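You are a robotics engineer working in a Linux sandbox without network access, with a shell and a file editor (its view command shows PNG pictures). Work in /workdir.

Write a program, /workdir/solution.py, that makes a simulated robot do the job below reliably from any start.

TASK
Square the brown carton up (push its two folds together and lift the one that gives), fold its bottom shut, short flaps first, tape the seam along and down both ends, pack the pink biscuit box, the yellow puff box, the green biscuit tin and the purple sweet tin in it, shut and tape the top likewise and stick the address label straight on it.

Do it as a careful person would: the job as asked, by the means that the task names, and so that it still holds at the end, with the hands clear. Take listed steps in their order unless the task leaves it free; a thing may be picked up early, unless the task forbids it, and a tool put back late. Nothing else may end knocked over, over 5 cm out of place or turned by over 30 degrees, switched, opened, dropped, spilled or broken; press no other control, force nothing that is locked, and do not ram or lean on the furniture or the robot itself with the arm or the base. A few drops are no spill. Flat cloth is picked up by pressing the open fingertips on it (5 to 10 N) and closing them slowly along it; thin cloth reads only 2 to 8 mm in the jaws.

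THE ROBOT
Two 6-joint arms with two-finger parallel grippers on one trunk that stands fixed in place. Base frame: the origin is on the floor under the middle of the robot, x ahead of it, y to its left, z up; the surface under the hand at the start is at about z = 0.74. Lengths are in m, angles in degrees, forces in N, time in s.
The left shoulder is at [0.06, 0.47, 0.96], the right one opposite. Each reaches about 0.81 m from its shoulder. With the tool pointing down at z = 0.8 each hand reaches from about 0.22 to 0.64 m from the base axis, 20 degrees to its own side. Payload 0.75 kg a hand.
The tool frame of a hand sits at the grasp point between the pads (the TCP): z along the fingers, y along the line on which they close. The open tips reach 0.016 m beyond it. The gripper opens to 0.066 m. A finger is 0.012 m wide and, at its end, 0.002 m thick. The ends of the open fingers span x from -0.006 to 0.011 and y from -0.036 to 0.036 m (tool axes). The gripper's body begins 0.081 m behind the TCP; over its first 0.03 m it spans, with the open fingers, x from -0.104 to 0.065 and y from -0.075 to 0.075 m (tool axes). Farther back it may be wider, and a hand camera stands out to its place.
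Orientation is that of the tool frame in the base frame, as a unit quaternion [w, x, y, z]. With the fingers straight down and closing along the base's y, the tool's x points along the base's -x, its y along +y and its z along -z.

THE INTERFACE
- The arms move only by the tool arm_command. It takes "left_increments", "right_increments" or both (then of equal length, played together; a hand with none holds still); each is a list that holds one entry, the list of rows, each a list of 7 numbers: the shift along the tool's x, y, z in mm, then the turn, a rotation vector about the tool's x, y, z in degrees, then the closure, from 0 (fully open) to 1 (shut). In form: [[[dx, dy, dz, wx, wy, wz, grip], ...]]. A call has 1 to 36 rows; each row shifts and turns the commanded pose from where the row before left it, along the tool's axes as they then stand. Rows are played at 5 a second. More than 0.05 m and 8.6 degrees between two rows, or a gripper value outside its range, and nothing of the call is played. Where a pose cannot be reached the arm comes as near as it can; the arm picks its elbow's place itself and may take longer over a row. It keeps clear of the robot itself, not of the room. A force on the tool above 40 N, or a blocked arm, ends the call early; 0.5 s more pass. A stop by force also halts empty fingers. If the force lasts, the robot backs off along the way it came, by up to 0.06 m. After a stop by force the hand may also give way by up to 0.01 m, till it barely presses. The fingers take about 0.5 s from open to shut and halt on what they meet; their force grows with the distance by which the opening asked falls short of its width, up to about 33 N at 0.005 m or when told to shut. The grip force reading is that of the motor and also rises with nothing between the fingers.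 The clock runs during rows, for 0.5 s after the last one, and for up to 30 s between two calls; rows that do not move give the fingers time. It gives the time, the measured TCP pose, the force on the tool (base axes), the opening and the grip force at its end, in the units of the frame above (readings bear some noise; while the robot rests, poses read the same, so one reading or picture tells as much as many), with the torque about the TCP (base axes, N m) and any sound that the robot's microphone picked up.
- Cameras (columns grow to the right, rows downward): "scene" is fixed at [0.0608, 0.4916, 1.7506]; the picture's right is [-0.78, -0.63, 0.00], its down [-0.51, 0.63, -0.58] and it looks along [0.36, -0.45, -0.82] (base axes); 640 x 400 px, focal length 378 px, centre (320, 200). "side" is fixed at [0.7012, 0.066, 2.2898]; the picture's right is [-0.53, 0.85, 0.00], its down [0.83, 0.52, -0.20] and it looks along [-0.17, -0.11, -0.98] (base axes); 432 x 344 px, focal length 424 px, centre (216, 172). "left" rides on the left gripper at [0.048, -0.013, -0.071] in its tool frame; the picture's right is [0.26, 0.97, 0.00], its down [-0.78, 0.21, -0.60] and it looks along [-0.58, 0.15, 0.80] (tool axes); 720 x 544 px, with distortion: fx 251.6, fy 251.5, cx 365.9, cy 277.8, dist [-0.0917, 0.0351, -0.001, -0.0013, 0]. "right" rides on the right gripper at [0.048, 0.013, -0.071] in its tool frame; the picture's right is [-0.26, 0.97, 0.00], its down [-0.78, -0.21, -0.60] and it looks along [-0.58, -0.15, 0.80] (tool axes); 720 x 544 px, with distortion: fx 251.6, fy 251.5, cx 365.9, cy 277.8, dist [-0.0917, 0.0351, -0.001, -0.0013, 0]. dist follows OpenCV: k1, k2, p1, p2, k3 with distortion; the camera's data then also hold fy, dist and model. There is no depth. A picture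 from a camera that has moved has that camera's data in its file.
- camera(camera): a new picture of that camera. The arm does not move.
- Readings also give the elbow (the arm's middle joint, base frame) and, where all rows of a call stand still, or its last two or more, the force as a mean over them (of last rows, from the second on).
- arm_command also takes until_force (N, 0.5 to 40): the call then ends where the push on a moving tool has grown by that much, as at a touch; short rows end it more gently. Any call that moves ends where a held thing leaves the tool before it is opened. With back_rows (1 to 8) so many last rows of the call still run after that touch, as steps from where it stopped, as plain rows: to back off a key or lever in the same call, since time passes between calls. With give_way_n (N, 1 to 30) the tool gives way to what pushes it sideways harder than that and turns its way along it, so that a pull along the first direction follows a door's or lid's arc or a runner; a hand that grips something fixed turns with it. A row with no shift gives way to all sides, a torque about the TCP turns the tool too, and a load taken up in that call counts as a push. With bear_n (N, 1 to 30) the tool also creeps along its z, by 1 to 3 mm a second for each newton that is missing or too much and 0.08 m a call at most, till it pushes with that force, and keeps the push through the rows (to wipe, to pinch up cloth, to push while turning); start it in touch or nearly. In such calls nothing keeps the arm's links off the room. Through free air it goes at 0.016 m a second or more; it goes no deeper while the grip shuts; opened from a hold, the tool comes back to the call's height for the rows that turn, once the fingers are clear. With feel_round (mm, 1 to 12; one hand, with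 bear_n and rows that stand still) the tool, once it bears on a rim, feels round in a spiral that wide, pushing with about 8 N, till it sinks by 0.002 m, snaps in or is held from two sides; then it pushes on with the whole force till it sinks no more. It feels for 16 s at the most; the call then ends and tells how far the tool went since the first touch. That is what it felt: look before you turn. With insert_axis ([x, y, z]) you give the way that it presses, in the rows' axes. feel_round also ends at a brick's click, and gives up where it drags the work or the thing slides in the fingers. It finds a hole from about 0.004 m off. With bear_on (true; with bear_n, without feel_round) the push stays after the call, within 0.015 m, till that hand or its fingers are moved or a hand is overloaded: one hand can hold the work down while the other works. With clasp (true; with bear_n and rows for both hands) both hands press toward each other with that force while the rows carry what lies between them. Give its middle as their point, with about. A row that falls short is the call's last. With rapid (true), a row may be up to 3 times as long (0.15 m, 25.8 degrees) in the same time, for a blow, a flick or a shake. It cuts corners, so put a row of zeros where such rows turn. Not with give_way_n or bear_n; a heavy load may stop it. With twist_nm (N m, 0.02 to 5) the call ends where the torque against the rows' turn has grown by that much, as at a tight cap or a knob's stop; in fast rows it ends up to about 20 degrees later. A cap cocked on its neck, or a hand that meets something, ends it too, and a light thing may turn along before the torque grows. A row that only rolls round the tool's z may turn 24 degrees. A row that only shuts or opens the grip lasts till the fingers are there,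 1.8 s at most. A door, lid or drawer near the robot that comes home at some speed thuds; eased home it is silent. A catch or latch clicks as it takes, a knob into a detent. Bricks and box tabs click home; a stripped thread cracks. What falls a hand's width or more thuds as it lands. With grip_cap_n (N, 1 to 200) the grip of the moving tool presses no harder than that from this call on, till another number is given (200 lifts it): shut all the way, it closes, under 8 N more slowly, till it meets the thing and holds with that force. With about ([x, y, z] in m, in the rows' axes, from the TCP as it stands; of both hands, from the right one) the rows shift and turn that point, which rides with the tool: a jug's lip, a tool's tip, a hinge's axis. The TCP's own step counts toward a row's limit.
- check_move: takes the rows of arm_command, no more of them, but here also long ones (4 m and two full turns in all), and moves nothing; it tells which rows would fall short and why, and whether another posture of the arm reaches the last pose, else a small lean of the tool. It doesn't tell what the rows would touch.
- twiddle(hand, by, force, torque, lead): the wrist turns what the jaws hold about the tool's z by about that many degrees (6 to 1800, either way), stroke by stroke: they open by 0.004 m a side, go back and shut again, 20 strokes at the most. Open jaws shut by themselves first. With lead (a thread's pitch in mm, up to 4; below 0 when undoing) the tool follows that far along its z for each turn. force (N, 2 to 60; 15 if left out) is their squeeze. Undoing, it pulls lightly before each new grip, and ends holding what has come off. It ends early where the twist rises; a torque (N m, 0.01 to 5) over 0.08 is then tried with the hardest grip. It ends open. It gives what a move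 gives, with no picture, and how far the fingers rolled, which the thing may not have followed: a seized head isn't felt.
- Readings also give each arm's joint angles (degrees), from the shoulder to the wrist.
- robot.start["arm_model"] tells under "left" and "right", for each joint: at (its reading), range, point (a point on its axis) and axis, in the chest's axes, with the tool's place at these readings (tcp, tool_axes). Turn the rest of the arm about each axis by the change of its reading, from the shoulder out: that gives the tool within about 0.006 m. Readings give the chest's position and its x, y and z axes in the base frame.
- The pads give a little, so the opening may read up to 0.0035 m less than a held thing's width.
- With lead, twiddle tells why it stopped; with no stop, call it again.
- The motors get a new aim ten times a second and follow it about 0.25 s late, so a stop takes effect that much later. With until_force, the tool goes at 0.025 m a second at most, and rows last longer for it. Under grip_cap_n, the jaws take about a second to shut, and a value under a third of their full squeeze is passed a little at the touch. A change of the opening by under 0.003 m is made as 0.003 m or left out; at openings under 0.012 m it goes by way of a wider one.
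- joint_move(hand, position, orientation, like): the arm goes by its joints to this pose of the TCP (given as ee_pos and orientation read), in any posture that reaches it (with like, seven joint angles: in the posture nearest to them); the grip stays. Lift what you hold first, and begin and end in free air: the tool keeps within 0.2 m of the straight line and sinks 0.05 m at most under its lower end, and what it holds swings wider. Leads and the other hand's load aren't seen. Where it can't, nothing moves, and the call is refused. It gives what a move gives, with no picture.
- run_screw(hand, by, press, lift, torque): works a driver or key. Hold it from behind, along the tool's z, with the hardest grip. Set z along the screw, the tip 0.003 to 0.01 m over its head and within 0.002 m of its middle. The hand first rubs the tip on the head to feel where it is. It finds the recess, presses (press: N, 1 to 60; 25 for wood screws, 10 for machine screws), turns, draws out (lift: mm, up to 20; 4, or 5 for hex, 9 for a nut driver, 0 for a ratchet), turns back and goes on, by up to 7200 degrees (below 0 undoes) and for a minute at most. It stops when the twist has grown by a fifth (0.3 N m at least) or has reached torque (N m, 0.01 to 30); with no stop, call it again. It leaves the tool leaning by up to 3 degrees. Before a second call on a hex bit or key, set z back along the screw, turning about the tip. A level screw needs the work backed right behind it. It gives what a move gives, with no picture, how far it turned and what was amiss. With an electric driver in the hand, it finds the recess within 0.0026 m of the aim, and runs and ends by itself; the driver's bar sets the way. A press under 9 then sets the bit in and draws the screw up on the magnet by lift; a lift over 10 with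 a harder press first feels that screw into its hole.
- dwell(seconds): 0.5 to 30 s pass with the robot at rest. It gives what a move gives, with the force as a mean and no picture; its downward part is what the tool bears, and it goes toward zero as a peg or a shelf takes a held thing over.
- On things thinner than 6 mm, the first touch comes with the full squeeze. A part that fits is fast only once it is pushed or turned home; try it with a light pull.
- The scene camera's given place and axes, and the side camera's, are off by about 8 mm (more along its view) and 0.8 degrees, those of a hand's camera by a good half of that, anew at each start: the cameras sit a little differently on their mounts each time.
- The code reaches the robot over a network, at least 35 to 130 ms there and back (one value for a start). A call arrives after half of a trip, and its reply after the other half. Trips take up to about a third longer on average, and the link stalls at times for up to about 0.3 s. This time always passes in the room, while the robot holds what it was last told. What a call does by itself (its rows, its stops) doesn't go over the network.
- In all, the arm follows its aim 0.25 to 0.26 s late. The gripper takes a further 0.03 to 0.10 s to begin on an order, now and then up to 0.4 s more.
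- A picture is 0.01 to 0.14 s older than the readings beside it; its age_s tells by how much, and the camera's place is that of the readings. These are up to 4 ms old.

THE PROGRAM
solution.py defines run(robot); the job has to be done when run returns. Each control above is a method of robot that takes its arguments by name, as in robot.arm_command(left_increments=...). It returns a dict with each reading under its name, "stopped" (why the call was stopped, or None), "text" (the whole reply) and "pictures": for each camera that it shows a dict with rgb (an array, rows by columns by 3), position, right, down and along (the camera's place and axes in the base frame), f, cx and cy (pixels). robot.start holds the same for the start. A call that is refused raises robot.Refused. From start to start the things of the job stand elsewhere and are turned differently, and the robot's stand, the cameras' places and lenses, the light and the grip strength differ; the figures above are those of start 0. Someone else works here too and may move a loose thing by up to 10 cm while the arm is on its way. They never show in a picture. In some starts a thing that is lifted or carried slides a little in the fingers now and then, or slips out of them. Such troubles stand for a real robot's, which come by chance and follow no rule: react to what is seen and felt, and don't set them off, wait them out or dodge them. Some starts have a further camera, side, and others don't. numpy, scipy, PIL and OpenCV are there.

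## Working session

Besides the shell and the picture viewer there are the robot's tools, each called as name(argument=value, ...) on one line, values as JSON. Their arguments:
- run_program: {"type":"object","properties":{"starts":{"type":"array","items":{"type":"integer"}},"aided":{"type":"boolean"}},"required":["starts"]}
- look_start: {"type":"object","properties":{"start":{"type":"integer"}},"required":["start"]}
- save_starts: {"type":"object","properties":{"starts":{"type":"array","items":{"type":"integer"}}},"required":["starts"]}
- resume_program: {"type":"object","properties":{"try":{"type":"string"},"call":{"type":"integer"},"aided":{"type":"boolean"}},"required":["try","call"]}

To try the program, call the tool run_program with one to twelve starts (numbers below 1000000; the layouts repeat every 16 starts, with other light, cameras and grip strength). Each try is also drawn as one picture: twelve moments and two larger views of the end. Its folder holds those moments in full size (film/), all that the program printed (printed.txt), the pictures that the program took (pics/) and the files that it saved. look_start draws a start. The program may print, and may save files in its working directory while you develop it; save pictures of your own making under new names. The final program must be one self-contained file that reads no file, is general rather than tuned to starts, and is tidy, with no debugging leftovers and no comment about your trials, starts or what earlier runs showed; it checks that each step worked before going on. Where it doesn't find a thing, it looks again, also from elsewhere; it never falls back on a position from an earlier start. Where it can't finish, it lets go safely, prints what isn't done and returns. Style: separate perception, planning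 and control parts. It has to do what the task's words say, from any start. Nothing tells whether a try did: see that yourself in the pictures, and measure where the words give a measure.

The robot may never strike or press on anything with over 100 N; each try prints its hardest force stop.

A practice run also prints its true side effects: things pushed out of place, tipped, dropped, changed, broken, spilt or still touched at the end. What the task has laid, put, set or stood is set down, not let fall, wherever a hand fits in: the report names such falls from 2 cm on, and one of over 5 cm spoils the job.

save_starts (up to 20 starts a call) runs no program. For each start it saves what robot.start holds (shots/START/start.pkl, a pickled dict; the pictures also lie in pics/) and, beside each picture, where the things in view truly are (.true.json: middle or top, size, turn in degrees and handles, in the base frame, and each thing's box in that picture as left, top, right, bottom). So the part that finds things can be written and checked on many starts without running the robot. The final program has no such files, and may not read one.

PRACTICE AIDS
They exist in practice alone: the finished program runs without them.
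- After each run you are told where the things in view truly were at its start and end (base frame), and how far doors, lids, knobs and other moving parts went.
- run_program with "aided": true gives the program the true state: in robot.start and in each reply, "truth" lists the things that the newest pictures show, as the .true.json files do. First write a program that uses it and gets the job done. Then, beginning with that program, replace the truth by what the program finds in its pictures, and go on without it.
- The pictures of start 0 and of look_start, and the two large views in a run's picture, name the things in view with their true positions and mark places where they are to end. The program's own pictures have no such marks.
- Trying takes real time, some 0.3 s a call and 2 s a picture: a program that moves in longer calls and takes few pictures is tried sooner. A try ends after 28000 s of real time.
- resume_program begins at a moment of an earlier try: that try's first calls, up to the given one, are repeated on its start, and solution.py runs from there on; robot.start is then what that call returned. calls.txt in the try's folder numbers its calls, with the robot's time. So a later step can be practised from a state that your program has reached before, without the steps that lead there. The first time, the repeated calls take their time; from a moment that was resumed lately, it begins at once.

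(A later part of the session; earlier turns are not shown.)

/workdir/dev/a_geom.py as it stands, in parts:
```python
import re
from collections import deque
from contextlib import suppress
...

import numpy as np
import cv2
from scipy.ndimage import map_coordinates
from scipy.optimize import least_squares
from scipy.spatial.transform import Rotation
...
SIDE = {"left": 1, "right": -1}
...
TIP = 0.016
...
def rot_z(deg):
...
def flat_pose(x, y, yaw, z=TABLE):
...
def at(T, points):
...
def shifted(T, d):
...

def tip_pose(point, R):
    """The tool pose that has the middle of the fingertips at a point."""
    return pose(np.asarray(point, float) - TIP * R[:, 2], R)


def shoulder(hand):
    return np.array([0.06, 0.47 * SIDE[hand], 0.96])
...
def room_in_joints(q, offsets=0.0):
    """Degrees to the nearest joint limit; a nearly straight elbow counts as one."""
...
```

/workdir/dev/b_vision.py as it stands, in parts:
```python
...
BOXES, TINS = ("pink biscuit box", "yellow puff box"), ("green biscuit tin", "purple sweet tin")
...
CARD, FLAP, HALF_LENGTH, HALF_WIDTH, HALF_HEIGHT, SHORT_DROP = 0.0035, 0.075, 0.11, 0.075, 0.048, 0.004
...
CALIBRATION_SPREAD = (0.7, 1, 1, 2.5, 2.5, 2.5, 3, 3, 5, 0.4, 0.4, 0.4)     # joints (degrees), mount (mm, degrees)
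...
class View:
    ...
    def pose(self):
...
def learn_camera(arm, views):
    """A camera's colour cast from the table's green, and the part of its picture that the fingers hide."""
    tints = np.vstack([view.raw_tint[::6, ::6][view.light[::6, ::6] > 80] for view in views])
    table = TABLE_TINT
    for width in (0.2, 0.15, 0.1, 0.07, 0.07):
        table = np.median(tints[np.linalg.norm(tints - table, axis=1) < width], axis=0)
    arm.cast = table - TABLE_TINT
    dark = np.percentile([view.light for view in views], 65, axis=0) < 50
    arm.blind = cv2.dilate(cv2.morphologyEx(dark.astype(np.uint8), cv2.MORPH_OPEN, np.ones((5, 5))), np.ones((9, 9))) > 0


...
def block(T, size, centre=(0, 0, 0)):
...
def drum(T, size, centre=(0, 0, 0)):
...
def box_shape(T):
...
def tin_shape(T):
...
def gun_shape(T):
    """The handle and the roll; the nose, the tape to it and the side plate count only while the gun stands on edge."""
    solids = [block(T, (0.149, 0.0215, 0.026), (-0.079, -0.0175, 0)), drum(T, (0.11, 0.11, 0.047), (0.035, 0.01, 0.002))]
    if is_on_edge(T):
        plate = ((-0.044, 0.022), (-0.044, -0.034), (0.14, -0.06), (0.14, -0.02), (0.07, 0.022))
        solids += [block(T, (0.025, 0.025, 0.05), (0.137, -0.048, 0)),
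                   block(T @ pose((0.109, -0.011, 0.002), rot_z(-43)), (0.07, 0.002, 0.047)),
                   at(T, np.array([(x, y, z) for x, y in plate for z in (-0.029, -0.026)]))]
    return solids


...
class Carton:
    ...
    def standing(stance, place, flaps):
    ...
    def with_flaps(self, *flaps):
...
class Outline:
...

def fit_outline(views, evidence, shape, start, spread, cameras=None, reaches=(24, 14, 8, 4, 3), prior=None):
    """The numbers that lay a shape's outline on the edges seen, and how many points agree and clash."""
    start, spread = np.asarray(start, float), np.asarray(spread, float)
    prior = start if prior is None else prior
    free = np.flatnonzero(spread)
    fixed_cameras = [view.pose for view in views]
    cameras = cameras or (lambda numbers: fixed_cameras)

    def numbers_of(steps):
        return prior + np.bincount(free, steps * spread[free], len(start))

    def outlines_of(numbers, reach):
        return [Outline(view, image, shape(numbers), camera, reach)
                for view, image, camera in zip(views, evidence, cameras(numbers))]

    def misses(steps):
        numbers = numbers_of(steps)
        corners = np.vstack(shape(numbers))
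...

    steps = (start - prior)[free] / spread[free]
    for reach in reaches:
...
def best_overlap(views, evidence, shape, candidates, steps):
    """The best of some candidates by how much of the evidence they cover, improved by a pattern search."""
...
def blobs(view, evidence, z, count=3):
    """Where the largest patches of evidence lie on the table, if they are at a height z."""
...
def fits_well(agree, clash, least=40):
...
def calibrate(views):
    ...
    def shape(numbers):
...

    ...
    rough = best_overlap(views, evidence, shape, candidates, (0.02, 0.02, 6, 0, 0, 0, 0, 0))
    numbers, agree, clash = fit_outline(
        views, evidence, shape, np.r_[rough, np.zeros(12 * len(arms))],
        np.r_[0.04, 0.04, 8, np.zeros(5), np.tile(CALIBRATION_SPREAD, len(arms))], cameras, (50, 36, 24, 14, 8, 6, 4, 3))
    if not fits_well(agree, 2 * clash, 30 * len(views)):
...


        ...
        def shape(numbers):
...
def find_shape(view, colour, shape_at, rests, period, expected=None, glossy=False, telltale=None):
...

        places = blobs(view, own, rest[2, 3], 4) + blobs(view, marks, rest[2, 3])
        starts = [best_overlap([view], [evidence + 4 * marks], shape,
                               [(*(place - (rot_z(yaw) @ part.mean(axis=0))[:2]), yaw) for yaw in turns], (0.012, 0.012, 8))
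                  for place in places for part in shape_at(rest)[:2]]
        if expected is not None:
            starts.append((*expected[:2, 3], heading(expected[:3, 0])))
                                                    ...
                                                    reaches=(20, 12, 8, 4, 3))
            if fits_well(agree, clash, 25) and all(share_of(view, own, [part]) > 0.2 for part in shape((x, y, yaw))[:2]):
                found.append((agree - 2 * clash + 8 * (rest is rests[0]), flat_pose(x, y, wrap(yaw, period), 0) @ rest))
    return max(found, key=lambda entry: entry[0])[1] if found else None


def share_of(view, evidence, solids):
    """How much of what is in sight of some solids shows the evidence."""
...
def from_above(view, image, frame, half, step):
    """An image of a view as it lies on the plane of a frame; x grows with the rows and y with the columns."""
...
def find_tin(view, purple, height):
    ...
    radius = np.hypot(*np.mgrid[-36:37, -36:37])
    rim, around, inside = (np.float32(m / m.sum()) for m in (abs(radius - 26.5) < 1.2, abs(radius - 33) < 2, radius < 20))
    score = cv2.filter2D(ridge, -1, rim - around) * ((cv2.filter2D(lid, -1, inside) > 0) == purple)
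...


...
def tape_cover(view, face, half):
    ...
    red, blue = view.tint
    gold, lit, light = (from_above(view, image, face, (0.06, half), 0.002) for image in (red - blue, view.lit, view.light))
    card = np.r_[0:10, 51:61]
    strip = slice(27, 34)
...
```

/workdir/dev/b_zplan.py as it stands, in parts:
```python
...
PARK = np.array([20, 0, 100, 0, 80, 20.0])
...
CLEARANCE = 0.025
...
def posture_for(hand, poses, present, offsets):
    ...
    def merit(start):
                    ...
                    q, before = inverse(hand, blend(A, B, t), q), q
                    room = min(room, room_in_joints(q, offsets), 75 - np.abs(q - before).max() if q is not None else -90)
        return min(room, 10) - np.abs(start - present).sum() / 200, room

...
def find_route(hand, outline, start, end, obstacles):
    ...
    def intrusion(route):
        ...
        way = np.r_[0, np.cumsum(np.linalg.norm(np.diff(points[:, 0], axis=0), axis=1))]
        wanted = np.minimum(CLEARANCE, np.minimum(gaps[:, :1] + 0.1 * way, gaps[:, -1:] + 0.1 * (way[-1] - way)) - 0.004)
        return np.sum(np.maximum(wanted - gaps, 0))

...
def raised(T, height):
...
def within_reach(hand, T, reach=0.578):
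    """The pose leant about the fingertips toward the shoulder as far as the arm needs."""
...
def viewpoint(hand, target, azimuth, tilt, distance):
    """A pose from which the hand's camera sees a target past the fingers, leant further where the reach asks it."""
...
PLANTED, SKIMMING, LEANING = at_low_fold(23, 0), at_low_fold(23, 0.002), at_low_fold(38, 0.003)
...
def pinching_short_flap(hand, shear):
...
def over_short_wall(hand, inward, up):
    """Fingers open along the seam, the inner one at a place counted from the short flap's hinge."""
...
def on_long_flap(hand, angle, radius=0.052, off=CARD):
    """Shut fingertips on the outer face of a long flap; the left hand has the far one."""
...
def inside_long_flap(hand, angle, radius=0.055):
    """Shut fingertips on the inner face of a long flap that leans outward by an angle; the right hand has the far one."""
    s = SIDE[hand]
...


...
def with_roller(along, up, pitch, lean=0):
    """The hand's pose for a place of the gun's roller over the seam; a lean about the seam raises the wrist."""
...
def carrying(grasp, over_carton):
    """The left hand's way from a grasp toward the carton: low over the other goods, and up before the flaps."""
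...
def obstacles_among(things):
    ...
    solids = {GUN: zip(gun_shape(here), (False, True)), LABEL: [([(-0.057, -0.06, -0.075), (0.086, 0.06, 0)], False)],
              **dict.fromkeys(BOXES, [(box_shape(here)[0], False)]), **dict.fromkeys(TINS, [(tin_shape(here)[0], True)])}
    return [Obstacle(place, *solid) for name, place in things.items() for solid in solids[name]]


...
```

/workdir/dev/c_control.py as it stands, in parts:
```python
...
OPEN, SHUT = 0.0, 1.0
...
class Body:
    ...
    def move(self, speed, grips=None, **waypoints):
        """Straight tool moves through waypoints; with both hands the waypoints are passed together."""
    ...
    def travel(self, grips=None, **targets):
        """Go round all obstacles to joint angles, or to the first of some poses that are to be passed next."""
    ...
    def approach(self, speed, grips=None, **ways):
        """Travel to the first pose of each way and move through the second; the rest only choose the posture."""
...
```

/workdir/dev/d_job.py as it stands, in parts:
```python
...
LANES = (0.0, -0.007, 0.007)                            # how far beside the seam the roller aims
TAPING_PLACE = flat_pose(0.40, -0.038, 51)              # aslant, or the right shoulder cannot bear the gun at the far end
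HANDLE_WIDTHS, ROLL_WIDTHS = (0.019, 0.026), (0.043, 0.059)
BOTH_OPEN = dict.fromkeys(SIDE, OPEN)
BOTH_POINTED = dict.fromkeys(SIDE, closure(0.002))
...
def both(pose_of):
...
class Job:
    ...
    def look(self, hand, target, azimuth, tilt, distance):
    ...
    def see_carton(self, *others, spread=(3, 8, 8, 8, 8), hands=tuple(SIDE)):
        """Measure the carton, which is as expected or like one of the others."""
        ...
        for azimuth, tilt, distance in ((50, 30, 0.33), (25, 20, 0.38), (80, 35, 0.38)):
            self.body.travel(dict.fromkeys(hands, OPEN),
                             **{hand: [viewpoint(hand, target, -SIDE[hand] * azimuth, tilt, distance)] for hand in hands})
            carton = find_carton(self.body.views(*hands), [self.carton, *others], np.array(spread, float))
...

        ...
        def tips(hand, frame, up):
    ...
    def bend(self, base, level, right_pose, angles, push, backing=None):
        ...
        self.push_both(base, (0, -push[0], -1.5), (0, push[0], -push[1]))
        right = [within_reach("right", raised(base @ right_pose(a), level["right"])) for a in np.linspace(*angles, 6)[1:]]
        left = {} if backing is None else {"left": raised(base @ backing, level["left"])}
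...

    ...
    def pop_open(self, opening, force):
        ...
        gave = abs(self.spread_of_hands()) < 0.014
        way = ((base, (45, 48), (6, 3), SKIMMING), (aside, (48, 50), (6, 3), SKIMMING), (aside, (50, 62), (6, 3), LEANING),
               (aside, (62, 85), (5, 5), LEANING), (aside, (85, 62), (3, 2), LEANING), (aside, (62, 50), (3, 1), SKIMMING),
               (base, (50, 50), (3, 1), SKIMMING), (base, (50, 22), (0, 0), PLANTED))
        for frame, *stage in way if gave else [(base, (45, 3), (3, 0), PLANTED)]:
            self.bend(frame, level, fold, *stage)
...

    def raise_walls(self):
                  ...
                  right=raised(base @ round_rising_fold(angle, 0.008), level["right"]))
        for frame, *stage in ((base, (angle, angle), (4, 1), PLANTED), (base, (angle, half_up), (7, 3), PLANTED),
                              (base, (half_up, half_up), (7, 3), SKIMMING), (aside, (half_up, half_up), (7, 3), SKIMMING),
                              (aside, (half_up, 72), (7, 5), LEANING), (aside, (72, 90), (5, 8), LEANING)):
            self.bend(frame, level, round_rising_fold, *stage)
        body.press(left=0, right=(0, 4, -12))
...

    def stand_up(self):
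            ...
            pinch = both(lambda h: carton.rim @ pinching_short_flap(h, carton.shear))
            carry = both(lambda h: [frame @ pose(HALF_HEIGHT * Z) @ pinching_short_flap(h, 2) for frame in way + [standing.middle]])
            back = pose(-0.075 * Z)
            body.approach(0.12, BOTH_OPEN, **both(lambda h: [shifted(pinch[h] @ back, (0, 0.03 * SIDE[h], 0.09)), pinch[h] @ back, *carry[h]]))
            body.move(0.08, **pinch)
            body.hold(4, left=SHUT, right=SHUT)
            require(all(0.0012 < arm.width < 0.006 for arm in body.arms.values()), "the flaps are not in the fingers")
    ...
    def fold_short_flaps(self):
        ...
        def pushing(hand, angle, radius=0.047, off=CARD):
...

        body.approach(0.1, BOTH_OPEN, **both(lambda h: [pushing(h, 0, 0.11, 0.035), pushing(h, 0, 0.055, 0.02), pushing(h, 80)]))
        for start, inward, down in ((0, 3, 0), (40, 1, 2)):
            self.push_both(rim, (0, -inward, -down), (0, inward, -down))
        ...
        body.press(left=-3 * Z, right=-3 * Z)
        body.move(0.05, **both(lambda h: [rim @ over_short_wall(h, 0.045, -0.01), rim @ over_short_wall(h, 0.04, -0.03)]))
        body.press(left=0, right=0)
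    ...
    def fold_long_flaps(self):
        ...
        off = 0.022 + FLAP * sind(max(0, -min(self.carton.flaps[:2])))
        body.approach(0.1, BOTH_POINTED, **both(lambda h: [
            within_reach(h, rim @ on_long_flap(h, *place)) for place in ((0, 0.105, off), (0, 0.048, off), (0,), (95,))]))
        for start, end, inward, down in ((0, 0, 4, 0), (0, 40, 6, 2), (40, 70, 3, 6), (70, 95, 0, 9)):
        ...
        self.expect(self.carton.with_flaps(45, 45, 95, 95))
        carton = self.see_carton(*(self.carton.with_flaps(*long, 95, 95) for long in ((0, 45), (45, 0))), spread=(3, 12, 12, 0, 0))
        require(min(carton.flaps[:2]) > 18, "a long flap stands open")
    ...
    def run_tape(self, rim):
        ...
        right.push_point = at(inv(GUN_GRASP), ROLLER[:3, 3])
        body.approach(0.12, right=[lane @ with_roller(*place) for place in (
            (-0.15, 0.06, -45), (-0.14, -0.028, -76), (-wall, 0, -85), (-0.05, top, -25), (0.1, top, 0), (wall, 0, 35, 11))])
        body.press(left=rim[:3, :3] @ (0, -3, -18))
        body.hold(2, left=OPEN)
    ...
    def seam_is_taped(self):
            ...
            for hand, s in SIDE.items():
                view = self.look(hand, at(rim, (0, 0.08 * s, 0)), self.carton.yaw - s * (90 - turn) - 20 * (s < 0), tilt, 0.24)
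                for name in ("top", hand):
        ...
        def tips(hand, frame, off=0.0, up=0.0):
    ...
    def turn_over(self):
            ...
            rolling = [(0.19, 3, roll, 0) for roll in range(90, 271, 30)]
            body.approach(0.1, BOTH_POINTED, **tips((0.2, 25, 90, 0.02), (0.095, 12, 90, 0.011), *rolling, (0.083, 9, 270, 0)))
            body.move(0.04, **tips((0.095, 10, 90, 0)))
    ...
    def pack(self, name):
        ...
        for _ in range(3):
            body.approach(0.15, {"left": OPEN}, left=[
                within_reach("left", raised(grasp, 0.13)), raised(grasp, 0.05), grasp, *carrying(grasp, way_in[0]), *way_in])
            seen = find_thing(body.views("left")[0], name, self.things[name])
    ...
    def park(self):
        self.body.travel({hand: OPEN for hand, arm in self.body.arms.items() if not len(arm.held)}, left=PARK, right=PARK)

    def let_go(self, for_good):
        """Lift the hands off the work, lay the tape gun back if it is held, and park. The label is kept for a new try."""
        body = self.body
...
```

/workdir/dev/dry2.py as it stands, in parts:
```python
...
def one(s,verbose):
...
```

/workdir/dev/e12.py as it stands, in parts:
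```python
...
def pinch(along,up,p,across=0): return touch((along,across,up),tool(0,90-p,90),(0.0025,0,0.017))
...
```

```bash
cd /workdir/dev; cat harness.py; cat sm lg
```

```text
# ---- development harness (not part of the final program)
import pickle, os, sys, time, traceback, json, functools
np.set_printoptions(precision=3, suppress=True, linewidth=220)
LOG = open('log.txt', 'w')
def log(*a): print(*a, file=LOG, flush=True)
class Tap:
    def __init__(s, robot): s.r = robot; s.start = robot.start; s.Refused = robot.Refused; s.n = 0; s.heard = ''; s.truth = {}; s.clock = robot.start.get('clock', 0); s.see(robot.start); s.last = robot.start
    def see(s, r):
        s.clock = r.get('clock', s.clock)
        for t in r.get('truth') or []: s.truth[t['name']] = dict(t, at=s.clock)
    def __getattr__(s, name):
        def f(**k):
            r = getattr(s.r, name)(**k); s.n += 1; s.see(r)
            s.heard += ''.join(l for l in r['text'].splitlines() if l.startswith('heard'))
            if name != 'camera': s.last = r
            extra = [l for l in r['text'].split('\n') if l and not l.startswith(('left_', 'right_', 'chest', 'clock', 'right joints', 'left joints', 'stops so far', 'taken'))]
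            if extra: log('      !', s.n, r.get('clock'), ' | '.join(extra)[:260])
            return r
        return f
TAP = None; JOB = None; VIEWS = []; REC = []
def true_carton():
    T = TAP.truth
    if 'brown carton' not in T: return ''
    c = T['brown carton']; s = ''
    if 'brown carton back wall' in T:
        s = f"mid {((np.array(c['centre']) + T['brown carton back wall']['centre']) / 2).round(3)} "
    s += f"yaw {wrap(c.get('yaw', 0) + 90):.1f} tilt {c.get('tilt')} "
    for n, t in sorted(T.items()):
        if 'now' in t: s += ''.join(w[0] for w in n.split()[2:]) + ('=' if t['at'] >= TAP.clock - 1.0 else '~') + f"{t['now']:.0f} "
    return s
def true_thing(name):
    t = TAP.truth.get('blue tape gun' if name == GUN else name)
    return f"true {t['centre']} yaw {t['yaw']} tilt {t.get('tilt')}" if t else ''
def _spy_vision():
    g = globals(); fc, ft, vi, fw, tc = find_carton, find_thing, View.__init__, fits_well, tape_cover; last = [None]
    def init(s, picture, arm, *a):
        vi(s, picture, arm, *a); s.n = TAP.n
        VIEWS.append(dict(n=s.n, hand=arm.hand, read=s.read, in_the_way=s.in_the_way, truth=dict(TAP.truth), width=arm.width))
    def fits(a, c, least=40): last[0] = (a, c, least); return fw(a, c, least)
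    def carton(views, guesses, spread, *a, **k):
        t0 = time.time(); c = fc(views, guesses, spread, *a, **k); ns = [v.n for v in views]
        VIEWS[-1]['carton'] = (ns, [(x.stance, x.numbers) for x in guesses], spread, c and (c.stance, c.numbers))
        log('    carton', ns, c and (c.stance, c.numbers[:2].round(3).tolist(), c.numbers[2:].round().astype(int).tolist()), last[0], f'{time.time()-t0:.1f}s |', true_carton()); return c
    def thing(view, name, *a, **k):
        T = ft(view, name, *a, **k); log('    thing', view.n, name, None if T is None else (T[:3, 3], round(heading(T[:3, 0])), T[2, 1:3].round().astype(int).tolist()), true_thing(name)); return T
    def cover(view, *a):
        r = tc(view, *a); log('    tape', view.n, ''.join('?' if np.isnan(x) else '#' if x else '.' for x in r)); return r
    fh = find_hanging_label
    def hang(view, E):
        T = fh(view, E); log('    hanging', view.n, last[0], None if T is None else np.degrees(np.cross(X, (inv(JOB.carton.rim) @ T)[:3, 1])).round(1)); return T
    View.__init__ = init; g.update(find_hanging_label=hang, find_carton=carton, find_thing=thing, fits_well=fits, tape_cover=cover)
def _spy_job():
    quiet = ('spread_of_hands', 'bend', 'reach_folds', 'dab', 'steps', 'expect', 'push_both', 'look', 'see_carton', 'see_thing')
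    for name, f in list(vars(Job).items()):
        if callable(f) and not name.startswith('_') and name not in quiet:
            def wrap_(f, name):
                @functools.wraps(f)
                def g(s, *a, **k):
                    log(f'  > {name} {a[0] if a and isinstance(a[0], str) else ""} call {TAP.n} t={TAP.clock:.0f}'); save(f'{TAP.n:03d}')
                    try: return f(s, *a, **k)
                    except (Trouble, TAP.Refused) as e:
                        if not hasattr(e, 'told'):
                            e.told = 1; log('  TROUBLE', TAP.n, e, [(x.name, x.lineno) for x in traceback.extract_tb(e.__traceback__) if x.name != 'g'][:4]); status()
                        raise
                return g
            setattr(Job, name, wrap_(f, name))
    send = Body.send
    def spy(b, steps, options):
        r = send(b, steps, options); fr = [x for x in traceback.extract_stack() if hasattr(Job, x.name) and x.name != '__init__']
        where = (fr[-1].name, fr[-1].lineno) if fr else None
        REC.append((TAP.n, TAP.clock, where, r, {h: dict(pose=a.pose, goal=a.goal, push=a.push.copy(), width=a.width, F=TAP.last.get(h + '_wrist_force'), q=a.joints) for h, a in b.arms.items() if h in steps}))
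        if FILM and where and where[0] in FILM and FILM_FROM <= TAP.n: snap(where[0], FILM_CAMS)
        if ROLLER_LOG and where and where[0] == 'run_tape' and 'right' in steps and 'blue tape gun' in TAP.truth:
            h = TAP.heard.replace('heard: ', '').replace('rip', 'R').replace('snap', 'S').replace(', ', ''); TAP.heard = ''
            log('    roller', true_roller(JOB), f"w{JOB.right.width*1000:.1f} x{at(inv(JOB.carton.rim) @ JOB.right.pose, JOB.right.push_point)[0]*1000:.0f}", h)
        if TAP.n >= LAST_CALL: raise SystemExit
        return r
    Body.send = spy
def true_roller(j):
    TAP.camera(camera='scene'); T=TAP.truth; t=T['blue tape gun']; c=np.array(t['centre']); d=unit(c-t['handles'][0])
    zz=-j.right.pose[:3,2]; zz=unit(zz-d*(zz@d)); R=np.c_[d,np.cross(zz,d),zz]@rot_z(-heading((0.094,0.018)))
    mid=(np.array(T['brown carton']['centre'])+T['brown carton back wall']['centre'])/2; yaw=j.carton.yaw+wrap(T['brown carton']['yaw']+90-j.carton.yaw,180)
    P=inv(flat_pose(mid[0],mid[1],yaw,mid[2]+0.048))@pose(c,R)@ROLLER
    return f"{P[0,3]*1000:.0f},{P[1,3]*1000:.0f},{P[2,3]*1000:.0f} p{-np.degrees(np.arctan2(P[2,0],P[1,0])):.0f}"
ROLLER_LOG = False
FILM = (); FILM_CAMS = ('scene',); FILM_FROM = 0; LAST_CALL = 9999
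def status(tag=''):
    for h, a in JOB.body.arms.items():
        if a.aim is not None: log('   ', TAP.n, tag, h[0], 'p', a.pose[:3, 3], 'err', ((a.pose - a.goal)[:3, 3] * 1000).round(1), 'F', TAP.last.get(h + '_wrist_force'), 'w', a.width)
def snap(tag, cams=('scene',)):
    for c in cams: TAP.camera(camera=c)
    log('    snap', TAP.n, tag, true_carton(), TAP.truth.get('brown carton right wall', {}).get('centre'))
def save(tag):
    b = JOB.body; r = b.robot; b.robot = None
    for a in b.arms.values(): a.blind = np.packbits(a.blind) if np.ndim(a.blind) == 2 else a.blind
    def plain(o):
        if isinstance(o, (Body, Arm, Carton, Obstacle, Job)): return ('@', type(o).__name__, plain(vars(o)))
        if isinstance(o, dict): return {k: plain(v) for k, v in o.items()}
        return o
    pickle.dump((TAP.n, STEP[0], plain(JOB), TAP.truth), open(f'state_{tag}.pkl', 'wb')); b.robot = r
    for a in b.arms.values(): a.blind = np.unpackbits(a.blind).reshape(544, 720) > 0 if np.ndim(a.blind) == 1 else a.blind
def revive(o):
    if isinstance(o, tuple) and o and isinstance(o[0], str) and o[0] == '@':
        c = globals()[o[1]]; x = Arm('left') if c is Arm else c.__new__(c); x.__dict__.update(revive(o[2]))
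        if c is Arm and np.ndim(x.blind) == 1: x.blind = np.unpackbits(x.blind).reshape(544, 720) > 0
        return x
    return {k: revive(v) for k, v in o.items()} if isinstance(o, dict) else o
STEP = [0]; RESUME = None; STOP = None; FIRST = None; TRIES = 4; EXPERIMENT = None
final_run = run
def run(robot):
    global TAP, JOB
    TAP = Tap(robot); _spy_vision(); _spy_job(); JOB = Job(TAP); first = 0
    if RESUME:
        TAP.n, first, state, truth = pickle.load(open(RESUME, 'rb')); TAP.truth = {**truth, **TAP.truth}; old = revive(state)
        JOB.body.__dict__.update({k: v for k, v in vars(old.body).items() if k != 'robot'})
        JOB.__dict__.update({k: v for k, v in vars(old).items() if k not in ('body', 'left', 'right')}); JOB.left, JOB.right = JOB.body.arms.values()
        if len(JOB.right.held): JOB.right.held = GUN_OUTLINE if len(JOB.right.held) > 8 else LABEL_OUTLINE
    try:
        if EXPERIMENT: EXPERIMENT(JOB)
        else:
            steps = JOB.steps(); every = Job.steps; count = {}
            def numbered(i, what, step):
                def f():
                    STEP[0] = i; count[i] = count.get(i, 0) + 1; log(f'== {i} {what}')
                    if count[i] > TRIES: raise SystemExit
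                    return step()
                return what, f
            JOB.steps = lambda: [numbered(i, *s) for i, s in enumerate(steps)][first if FIRST is None else FIRST:STOP]
            real = Job; js = JOB.steps; del JOB.__dict__['steps']; real.steps = lambda s: js(); new = Job.__new__; Job.__init__ = lambda s, r: None; Job.__new__ = lambda c, *a: JOB
            final_run(TAP)
    except SystemExit: log('gave up')
    except Exception: log(traceback.format_exc()); print('EXC')
    log('end', TAP.n, TAP.clock, true_carton()); T = TAP.truth
    if T.get('address label', {}).get('centre', [0, 0, 0])[2] > 0.83 and JOB.carton: log('label', wrap(T['address label']['yaw'] - T['brown carton']['yaw'], 90), (at(inv(JOB.carton.rim), T['address label']['centre']) * 1000).round(), 'gun', true_thing(GUN))
    pickle.dump((REC, VIEWS), open('rec.pkl', 'wb')); save('end')
#!/bin/bash
# one line per start of a batch: troubles and end
cd /workdir/runs; p=${1:-$(ls -d [0-9]*/|sort|tail -1|cut -c1-3)}
for d in $(ls -d ${p}_*/|sort -V); do echo "$d $(grep '^==' $d/log.txt|tail -1|cut -c1-30) | $(grep '^end' $d/log.txt|cut -c1-14) pops $(grep -c '> pop_open' $d/log.txt) drags $(grep -c '> drag_flat' $d/log.txt) raises $(grep -c '> raise_walls' $d/log.txt) snaps $(grep -o snap $d/log.txt|wc -l) $(grep '^label' $d/log.txt | sed -E 's/ +/ /g; s/ gun.*//')"
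grep -E 'TROUBLE|thud|Traceback|Error|stopped' $d/log.txt | grep -vE "^ +! [0-9]+ [0-9.]+ stopped in row [0-9]+ \(.* hand\): the held thing left the tool" | sed -E "s/; the commanded pose is now.*//; s/ +/ /g; s/, \('require', [0-9]+\)//" | cut -c1-${W:-170}; done
#!/bin/bash
# compact log of newest run (or given pattern)
cd /workdir/runs; d=$(ls -d ${1:-[0-9]}*/|sort|tail -1); echo $d
sed -E 's/ (bbf|btf|fbf|ftf|lbf|ltf|rbf|rtf)[=~]-?[01]\b//g; s/ (bw|rw)[=~][0-9]+//g; s/; the commanded pose is now.*//; s/array//g; s/ +/ /g' $d/log.txt | cut -c1-${W:-230}
```

```bash
cd /workdir/dev; mkdir -p bak; cp a_geom.py b_vision.py b_zplan.py c_control.py d_job.py z_run.py bak/; awk 'length>120 {print FILENAME":"FNR": "length}' a_geom.py b_vision.py b_zplan.py c_control.py d_job.py z_run.py; python3 -m pyflakes --version; python3 -m pycodestyle --version
```

```text
b_vision.py:81: 121
b_vision.py:147: 121
b_vision.py:366: 121
b_vision.py:403: 124
b_vision.py:410: 121
b_vision.py:437: 122
b_vision.py:468: 123
b_zplan.py:45: 121
b_zplan.py:67: 121
b_zplan.py:216: 122
b_zplan.py:299: 121
d_job.py:23: 122
d_job.py:129: 122
d_job.py:179: 122
d_job.py:209: 123
d_job.py:210: 123
d_job.py:226: 122
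d_job.py:250: 132
d_job.py:252: 143
d_job.py:271: 129
d_job.py:276: 122
d_job.py:296: 122
d_job.py:304: 131
d_job.py:432: 125
d_job.py:464: 127
d_job.py:510: 127
d_job.py:526: 122
d_job.py:554: 125
d_job.py:653: 122
d_job.py:656: 122
python3.13: No module named pyflakes
python3.13: No module named pycodestyle
```

```bash
cd /workdir/dev; cat > ed.py <<'EOF'
def sub(file, old, new):
    s = open(file).read()
    assert s.count(old) == 1, (file, s.count(old), old)
    open(file, 'w').write(s.replace(old, new))
EOF
python3 - <<'EOF'
from ed import sub
A,B,P,C,D='a_geom.py','b_vision.py','b_zplan.py','c_control.py','d_job.py'
sub(A,'''import re
from collections''','''"""Erect a flat carton, tape its bottom, pack four things in it, tape its top and stick a label on it.

The parts below: geometry and kinematics; perception (models fitted to the hand cameras' pictures); planning (free
routes, and the hands' poses for each piece of work); control (rows for the soft arms); and the job, step by step.
Lengths are in m, angles in degrees, forces in N. Poses are 4 x 4 matrices in the base frame unless said otherwise.
"""

import re
from collections''')
sub(A,'''import numpy as np
import cv2
''','''import cv2
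import numpy as np
''')
sub(B,'''    dark = np.percentile([view.light for view in views], 65, axis=0) < 50
    arm.blind = cv2.dilate(cv2.morphologyEx(dark.astype(np.uint8), cv2.MORPH_OPEN, np.ones((5, 5))), np.ones((9, 9))) > 0''',
'''    dark = np.uint8(np.percentile([view.light for view in views], 65, axis=0) < 50)
    arm.blind = cv2.dilate(cv2.morphologyEx(dark, cv2.MORPH_OPEN, np.ones((5, 5))), np.ones((9, 9))) > 0''')
sub(B,'''    solids = [block(T, (0.149, 0.0215, 0.026), (-0.079, -0.0175, 0)), drum(T, (0.11, 0.11, 0.047), (0.035, 0.01, 0.002))]''',
'''    solids = [block(T, (0.149, 0.0215, 0.026), (-0.079, -0.0175, 0)),
              drum(T, (0.11, 0.11, 0.047), (0.035, 0.01, 0.002))]''')
sub(B,'''    numbers, agree, clash = fit_outline(
        views, evidence, shape, np.r_[rough, np.zeros(12 * len(arms))],
        np.r_[0.04, 0.04, 8, np.zeros(5), np.tile(CALIBRATION_SPREAD, len(arms))], cameras, (50, 36, 24, 14, 8, 6, 4, 3))''',
'''    spread = np.r_[0.04, 0.04, 8, np.zeros(5), np.tile(CALIBRATION_SPREAD, len(arms))]
    numbers, agree, clash = fit_outline(views, evidence, shape, np.r_[rough, np.zeros(12 * len(arms))], spread, cameras,
                                        reaches=(50, 36, 24, 14, 8, 6, 4, 3))''')
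sub(B,'''        places = blobs(view, own, rest[2, 3], 4) + blobs(view, marks, rest[2, 3])
        starts = [best_overlap([view], [evidence + 4 * marks], shape,
                               [(*(place - (rot_z(yaw) @ part.mean(axis=0))[:2]), yaw) for yaw in turns], (0.012, 0.012, 8))
                  for place in places for part in shape_at(rest)[:2]]
''','''        places = blobs(view, own, rest[2, 3], 4) + blobs(view, marks, rest[2, 3])
        guesses = [[(*(place - (rot_z(yaw) @ part.mean(axis=0))[:2]), yaw) for yaw in turns]
                   for place in places for part in shape_at(rest)[:2]]
        starts = [best_overlap([view], [evidence + 4 * marks], shape, turned, (0.012, 0.012, 8)) for turned in guesses]
''')
sub(B,'''            if fits_well(agree, clash, 25) and all(share_of(view, own, [part]) > 0.2 for part in shape((x, y, yaw))[:2]):
                found''','''            main_parts = shape((x, y, yaw))[:2]
            if fits_well(agree, clash, 25) and all(share_of(view, own, [part]) > 0.2 for part in main_parts):
                found''')
sub(B,'''    rim, around, inside = (np.float32(m / m.sum()) for m in (abs(radius - 26.5) < 1.2, abs(radius - 33) < 2, radius < 20))''',
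'''    masks = abs(radius - 26.5) < 1.2, abs(radius - 33) < 2, radius < 20
    rim, around, inside = (np.float32(mask / mask.sum()) for mask in masks)''')
sub(B,'''    gold, lit, light = (from_above(view, image, face, (0.06, half), 0.002) for image in (red - blue, view.lit, view.light))''',
'''    gold, lit, light = (from_above(view, image, face, (0.06, half), 0.002)
                        for image in (red - blue, view.lit, view.light))''')
sub(B,'''def fit_outline(views, evidence, shape, start, spread, cameras=None, reaches=(24, 14, 8, 4, 3), prior=None):''',
'''def fit_outline(views, evidence, shape, start, spread, cameras=None, reaches=(24, 14, 8, 4, 3)):''')
sub(B,'''    prior = start if prior is None else prior
''','')
sub(B,"return prior + np.bincount","return start + np.bincount")
sub(B,"steps = (start - prior)[free] / spread[free]","steps = np.zeros(len(free))")
sub(P,'''                    room = min(room, room_in_joints(q, offsets), 75 - np.abs(q - before).max() if q is not None else -90)''',
'''                    jump = 0 if q is None else np.abs(q - before).max()
                    room = min(room, room_in_joints(q, offsets), 75 - jump)''')
sub(P,'''        wanted = np.minimum(CLEARANCE, np.minimum(gaps[:, :1] + 0.1 * way, gaps[:, -1:] + 0.1 * (way[-1] - way)) - 0.004)
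        return np.sum(np.maximum(wanted - gaps, 0))''','''        near_ends = np.minimum(gaps[:, :1] + 0.1 * way, gaps[:, -1:] + 0.1 * (way[-1] - way)) - 0.004
        return np.sum(np.maximum(np.minimum(CLEARANCE, near_ends) - gaps, 0))''')
sub(P,'''    """Shut fingertips on the inner face of a long flap that leans outward by an angle; the right hand has the far one."""''',
'''    """Shut fingertips on the inner face of a long flap that leans outward; the right hand has the far one."""''')
sub(P,'''              **dict.fromkeys(BOXES, [(box_shape(here)[0], False)]), **dict.fromkeys(TINS, [(tin_shape(here)[0], True)])}''',
'''              **dict.fromkeys(BOXES, [(box_shape(here)[0], False)]),
              **dict.fromkeys(TINS, [(tin_shape(here)[0], True)])}''')
sub(D,'''TAPING_PLACE = flat_pose(0.40, -0.038, 51)              # aslant, or the right shoulder cannot bear the gun at the far end''',
'''TAPING_PLACE = flat_pose(0.40, -0.038, 51)              # aslant, to spare the right shoulder at the far end''')
sub(D,'''            self.body.travel(dict.fromkeys(hands, OPEN),
                             **{hand: [viewpoint(hand, target, -SIDE[hand] * azimuth, tilt, distance)] for hand in hands})''',
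'''            poses = {hand: [viewpoint(hand, target, -SIDE[hand] * azimuth, tilt, distance)] for hand in hands}
            self.body.travel(dict.fromkeys(hands, OPEN), **poses)''')
sub(D,'''        right = [within_reach("right", raised(base @ right_pose(a), level["right"])) for a in np.linspace(*angles, 6)[1:]]''',
'''        right = [within_reach("right", raised(base @ right_pose(angle), level["right"]))
                 for angle in np.linspace(*angles, 6)[1:]]''')
sub(D,'''        way = ((base, (45, 48), (6, 3), SKIMMING), (aside, (48, 50), (6, 3), SKIMMING), (aside, (50, 62), (6, 3), LEANING),
               (aside, (62, 85), (5, 5), LEANING), (aside, (85, 62), (3, 2), LEANING), (aside, (62, 50), (3, 1), SKIMMING),
               (base, (50, 50), (3, 1), SKIMMING), (base, (50, 22), (0, 0), PLANTED))''',
'''        way = ((base, (45, 48), (6, 3), SKIMMING), (aside, (48, 50), (6, 3), SKIMMING),
               (aside, (50, 62), (6, 3), LEANING), (aside, (62, 85), (5, 5), LEANING),
               (aside, (85, 62), (3, 2), LEANING), (aside, (62, 50), (3, 1), SKIMMING),
               (base, (50, 50), (3, 1), SKIMMING), (base, (50, 22), (0, 0), PLANTED))''')
sub(D,'''        for frame, *stage in ((base, (angle, angle), (4, 1), PLANTED), (base, (angle, half_up), (7, 3), PLANTED),
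                              (base, (half_up, half_up), (7, 3), SKIMMING), (aside, (half_up, half_up), (7, 3), SKIMMING),
                              (aside, (half_up, 72), (7, 5), LEANING), (aside, (72, 90), (5, 8), LEANING)):
''','''        way = ((base, (angle, angle), (4, 1), PLANTED), (base, (angle, half_up), (7, 3), PLANTED),
               (base, (half_up, half_up), (7, 3), SKIMMING), (aside, (half_up, half_up), (7, 3), SKIMMING),
               (aside, (half_up, 72), (7, 5), LEANING), (aside, (72, 90), (5, 8), LEANING))
        for frame, *stage in way:
''')
sub(D,'''            carry = both(lambda h: [frame @ pose(HALF_HEIGHT * Z) @ pinching_short_flap(h, 2) for frame in way + [standing.middle]])
            back = pose(-0.075 * Z)
            body.approach(0.12, BOTH_OPEN, **both(lambda h: [shifted(pinch[h] @ back, (0, 0.03 * SIDE[h], 0.09)), pinch[h] @ back, *carry[h]]))''',
'''            carry = both(lambda h: [frame @ pose(HALF_HEIGHT * Z) @ pinching_short_flap(h, 2)
                                    for frame in (*way, standing.middle)])
            before = both(lambda h: pinch[h] @ pose(-0.075 * Z))
            body.approach(0.12, BOTH_OPEN,
                          **both(lambda h: [shifted(before[h], (0, 0.03 * SIDE[h], 0.09)), before[h], *carry[h]]))''')
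sub(D,'''        body.approach(0.1, BOTH_OPEN, **both(lambda h: [pushing(h, 0, 0.11, 0.035), pushing(h, 0, 0.055, 0.02), pushing(h, 80)]))''',
'''        body.approach(0.1, BOTH_OPEN,
                      **both(lambda h: [pushing(h, 0, 0.11, 0.035), pushing(h, 0, 0.055, 0.02), pushing(h, 80)]))''')
sub(D,'''        body.move(0.05, **both(lambda h: [rim @ over_short_wall(h, 0.045, -0.01), rim @ over_short_wall(h, 0.04, -0.03)]))''',
'''        body.move(0.05, **both(lambda h: [rim @ over_short_wall(h, *p) for p in ((0.045, -0.01), (0.04, -0.03))]))''')
sub(D,'''        body.approach(0.1, BOTH_POINTED, **both(lambda h: [
            within_reach(h, rim @ on_long_flap(h, *place)) for place in ((0, 0.105, off), (0, 0.048, off), (0,), (95,))]))''',
'''        way = ((0, 0.105, off), (0, 0.048, off), (0,), (95,))
        body.approach(0.1, BOTH_POINTED, **both(lambda h: [within_reach(h, rim @ on_long_flap(h, *p)) for p in way]))''')
sub(D,'''        carton = self.see_carton(*(self.carton.with_flaps(*long, 95, 95) for long in ((0, 45), (45, 0))), spread=(3, 12, 12, 0, 0))''',
'''        half_done = [self.carton.with_flaps(*long, 95, 95) for long in ((0, 45), (45, 0))]
        carton = self.see_carton(*half_done, spread=(3, 12, 12, 0, 0))''')
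sub(D,'''        body.approach(0.12, right=[lane @ with_roller(*place) for place in (
            (-0.15, 0.06, -45), (-0.14, -0.028, -76), (-wall, 0, -85), (-0.05, top, -25), (0.1, top, 0), (wall, 0, 35, 11))])''',
'''        body.approach(0.12, right=[lane @ with_roller(*place) for place in (
            (-0.15, 0.06, -45), (-0.14, -0.028, -76), (-wall, 0, -85), (-0.05, top, -25), (0.1, top, 0),
            (wall, 0, 35, 11))])''')
sub(D,'''                view = self.look(hand, at(rim, (0, 0.08 * s, 0)), self.carton.yaw - s * (90 - turn) - 20 * (s < 0), tilt, 0.24)''',
'''                azimuth = self.carton.yaw - s * (90 - turn) - 20 * (s < 0)
                view = self.look(hand, at(rim, (0, 0.08 * s, 0)), azimuth, tilt, 0.24)''')
sub(D,'''            body.approach(0.1, BOTH_POINTED, **tips((0.2, 25, 90, 0.02), (0.095, 12, 90, 0.011), *rolling, (0.083, 9, 270, 0)))''',
'''            body.approach(0.1, BOTH_POINTED,
                          **tips((0.2, 25, 90, 0.02), (0.095, 12, 90, 0.011), *rolling, (0.083, 9, 270, 0)))''')
sub(D,'''        body.approach(0.1, BOTH_POINTED, **both(lambda h: [
            rim @ raised(inside_long_flap(h, -20), 0.06), rim @ inside_long_flap(h, -15), rim @ inside_long_flap(h, 80)]))''',
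'''        body.approach(0.1, BOTH_POINTED, **both(lambda h: [rim @ raised(inside_long_flap(h, angle), up)
                                                           for angle, up in ((-20, 0.06), (-15, 0), (80, 0))]))''')
sub(D,'''            body.approach(0.15, {"left": OPEN}, left=[
                within_reach("left", raised(grasp, 0.13)), raised(grasp, 0.05), grasp, *carrying(grasp, way_in[0]), *way_in])''',
'''            body.approach(0.15, {"left": OPEN}, left=[within_reach("left", raised(grasp, 0.13)), raised(grasp, 0.05),
                                                      grasp, *carrying(grasp, way_in[0]), *way_in])''')
sub(D,'''        self.body.travel({hand: OPEN for hand, arm in self.body.arms.items() if not len(arm.held)}, left=PARK, right=PARK)''',
'''        empty = [hand for hand, arm in self.body.arms.items() if not len(arm.held)]
        self.body.travel(dict.fromkeys(empty, OPEN), left=PARK, right=PARK)''')
sub(D,'''        """Lift the hands off the work, lay the tape gun back if it is held, and park. The label is kept for a new try."""''',
'''        """Lift the hands off the work, lay the tape gun back and park. The label is kept if the step is tried again."""''')
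EOF
awk 'length>120 {print FILENAME":"FNR": "$0}' a_geom.py b_vision.py b_zplan.py c_control.py d_job.py z_run.py; ./mk final; grep -n "prior" *.py | head; python3 - <<'EOF'
import ast,re
s=open('/workdir/solution.py').read(); t=ast.parse(s)
names=set()
for n in ast.walk(t):
    if isinstance(n,(ast.FunctionDef,ast.ClassDef)): names.add(n.name)
for n in t.body:
    if isinstance(n,ast.Assign):
        for x in ast.walk(n.targets[0]):
            if isinstance(x,ast.Name): names.add(x.id)
print([n for n in names if len(re.findall(r'\b'+n+r'\b',s))<2])
EOF
timeout 500 python3 dry2.py 0 2 12 | tail -12
```

```text
['run', 'tip_pose']
0 [(0.45, 0.03, 0), (0.38, -0.03, 0)]; 2 [(0.45, 0.052, 0), (0.38, -0.02, 0)]; 12 [(0.45, 0.03, 0), (0.38, -0.02, 0)]; take_gun r feeder {2: 2, 0: 6} 2
take_gun r label {0: 6} 1
put_gun_back r label {0: 6} 1
put_gun_back r room {2: 3, 12: 3, 0: 4} 3
run_tape r platform {0: 3, 2: 3, 12: 3} 3
take_label r nose {0: 4} 1
take_label r feeder {0: -15, 2: -15, 12: -15} 3
lay_label r room {0: 4, 2: 4, 12: 4} 3
take_gun r room {2: 5} 1
put_gun_back r feeder {2: 7} 1
[('left', np.float64(0.5)), ('right', np.float64(0.41)), ('right', np.float64(0.44))]
```

```bash
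cd /workdir/dev; python3 - <<'EOF'
from ed import sub
sub('a_geom.py','''def tip_pose(point, R):
    """The tool pose that has the middle of the fingertips at a point."""
    return pose(np.asarray(point, float) - TIP * R[:, 2], R)


''','')
EOF
./mk 'ROLLER_LOG=False'; tail -2 ../solution.py
```

```text
    pickle.dump((REC, VIEWS), open('rec.pkl', 'wb')); save('end')
ROLLER_LOG=False
```

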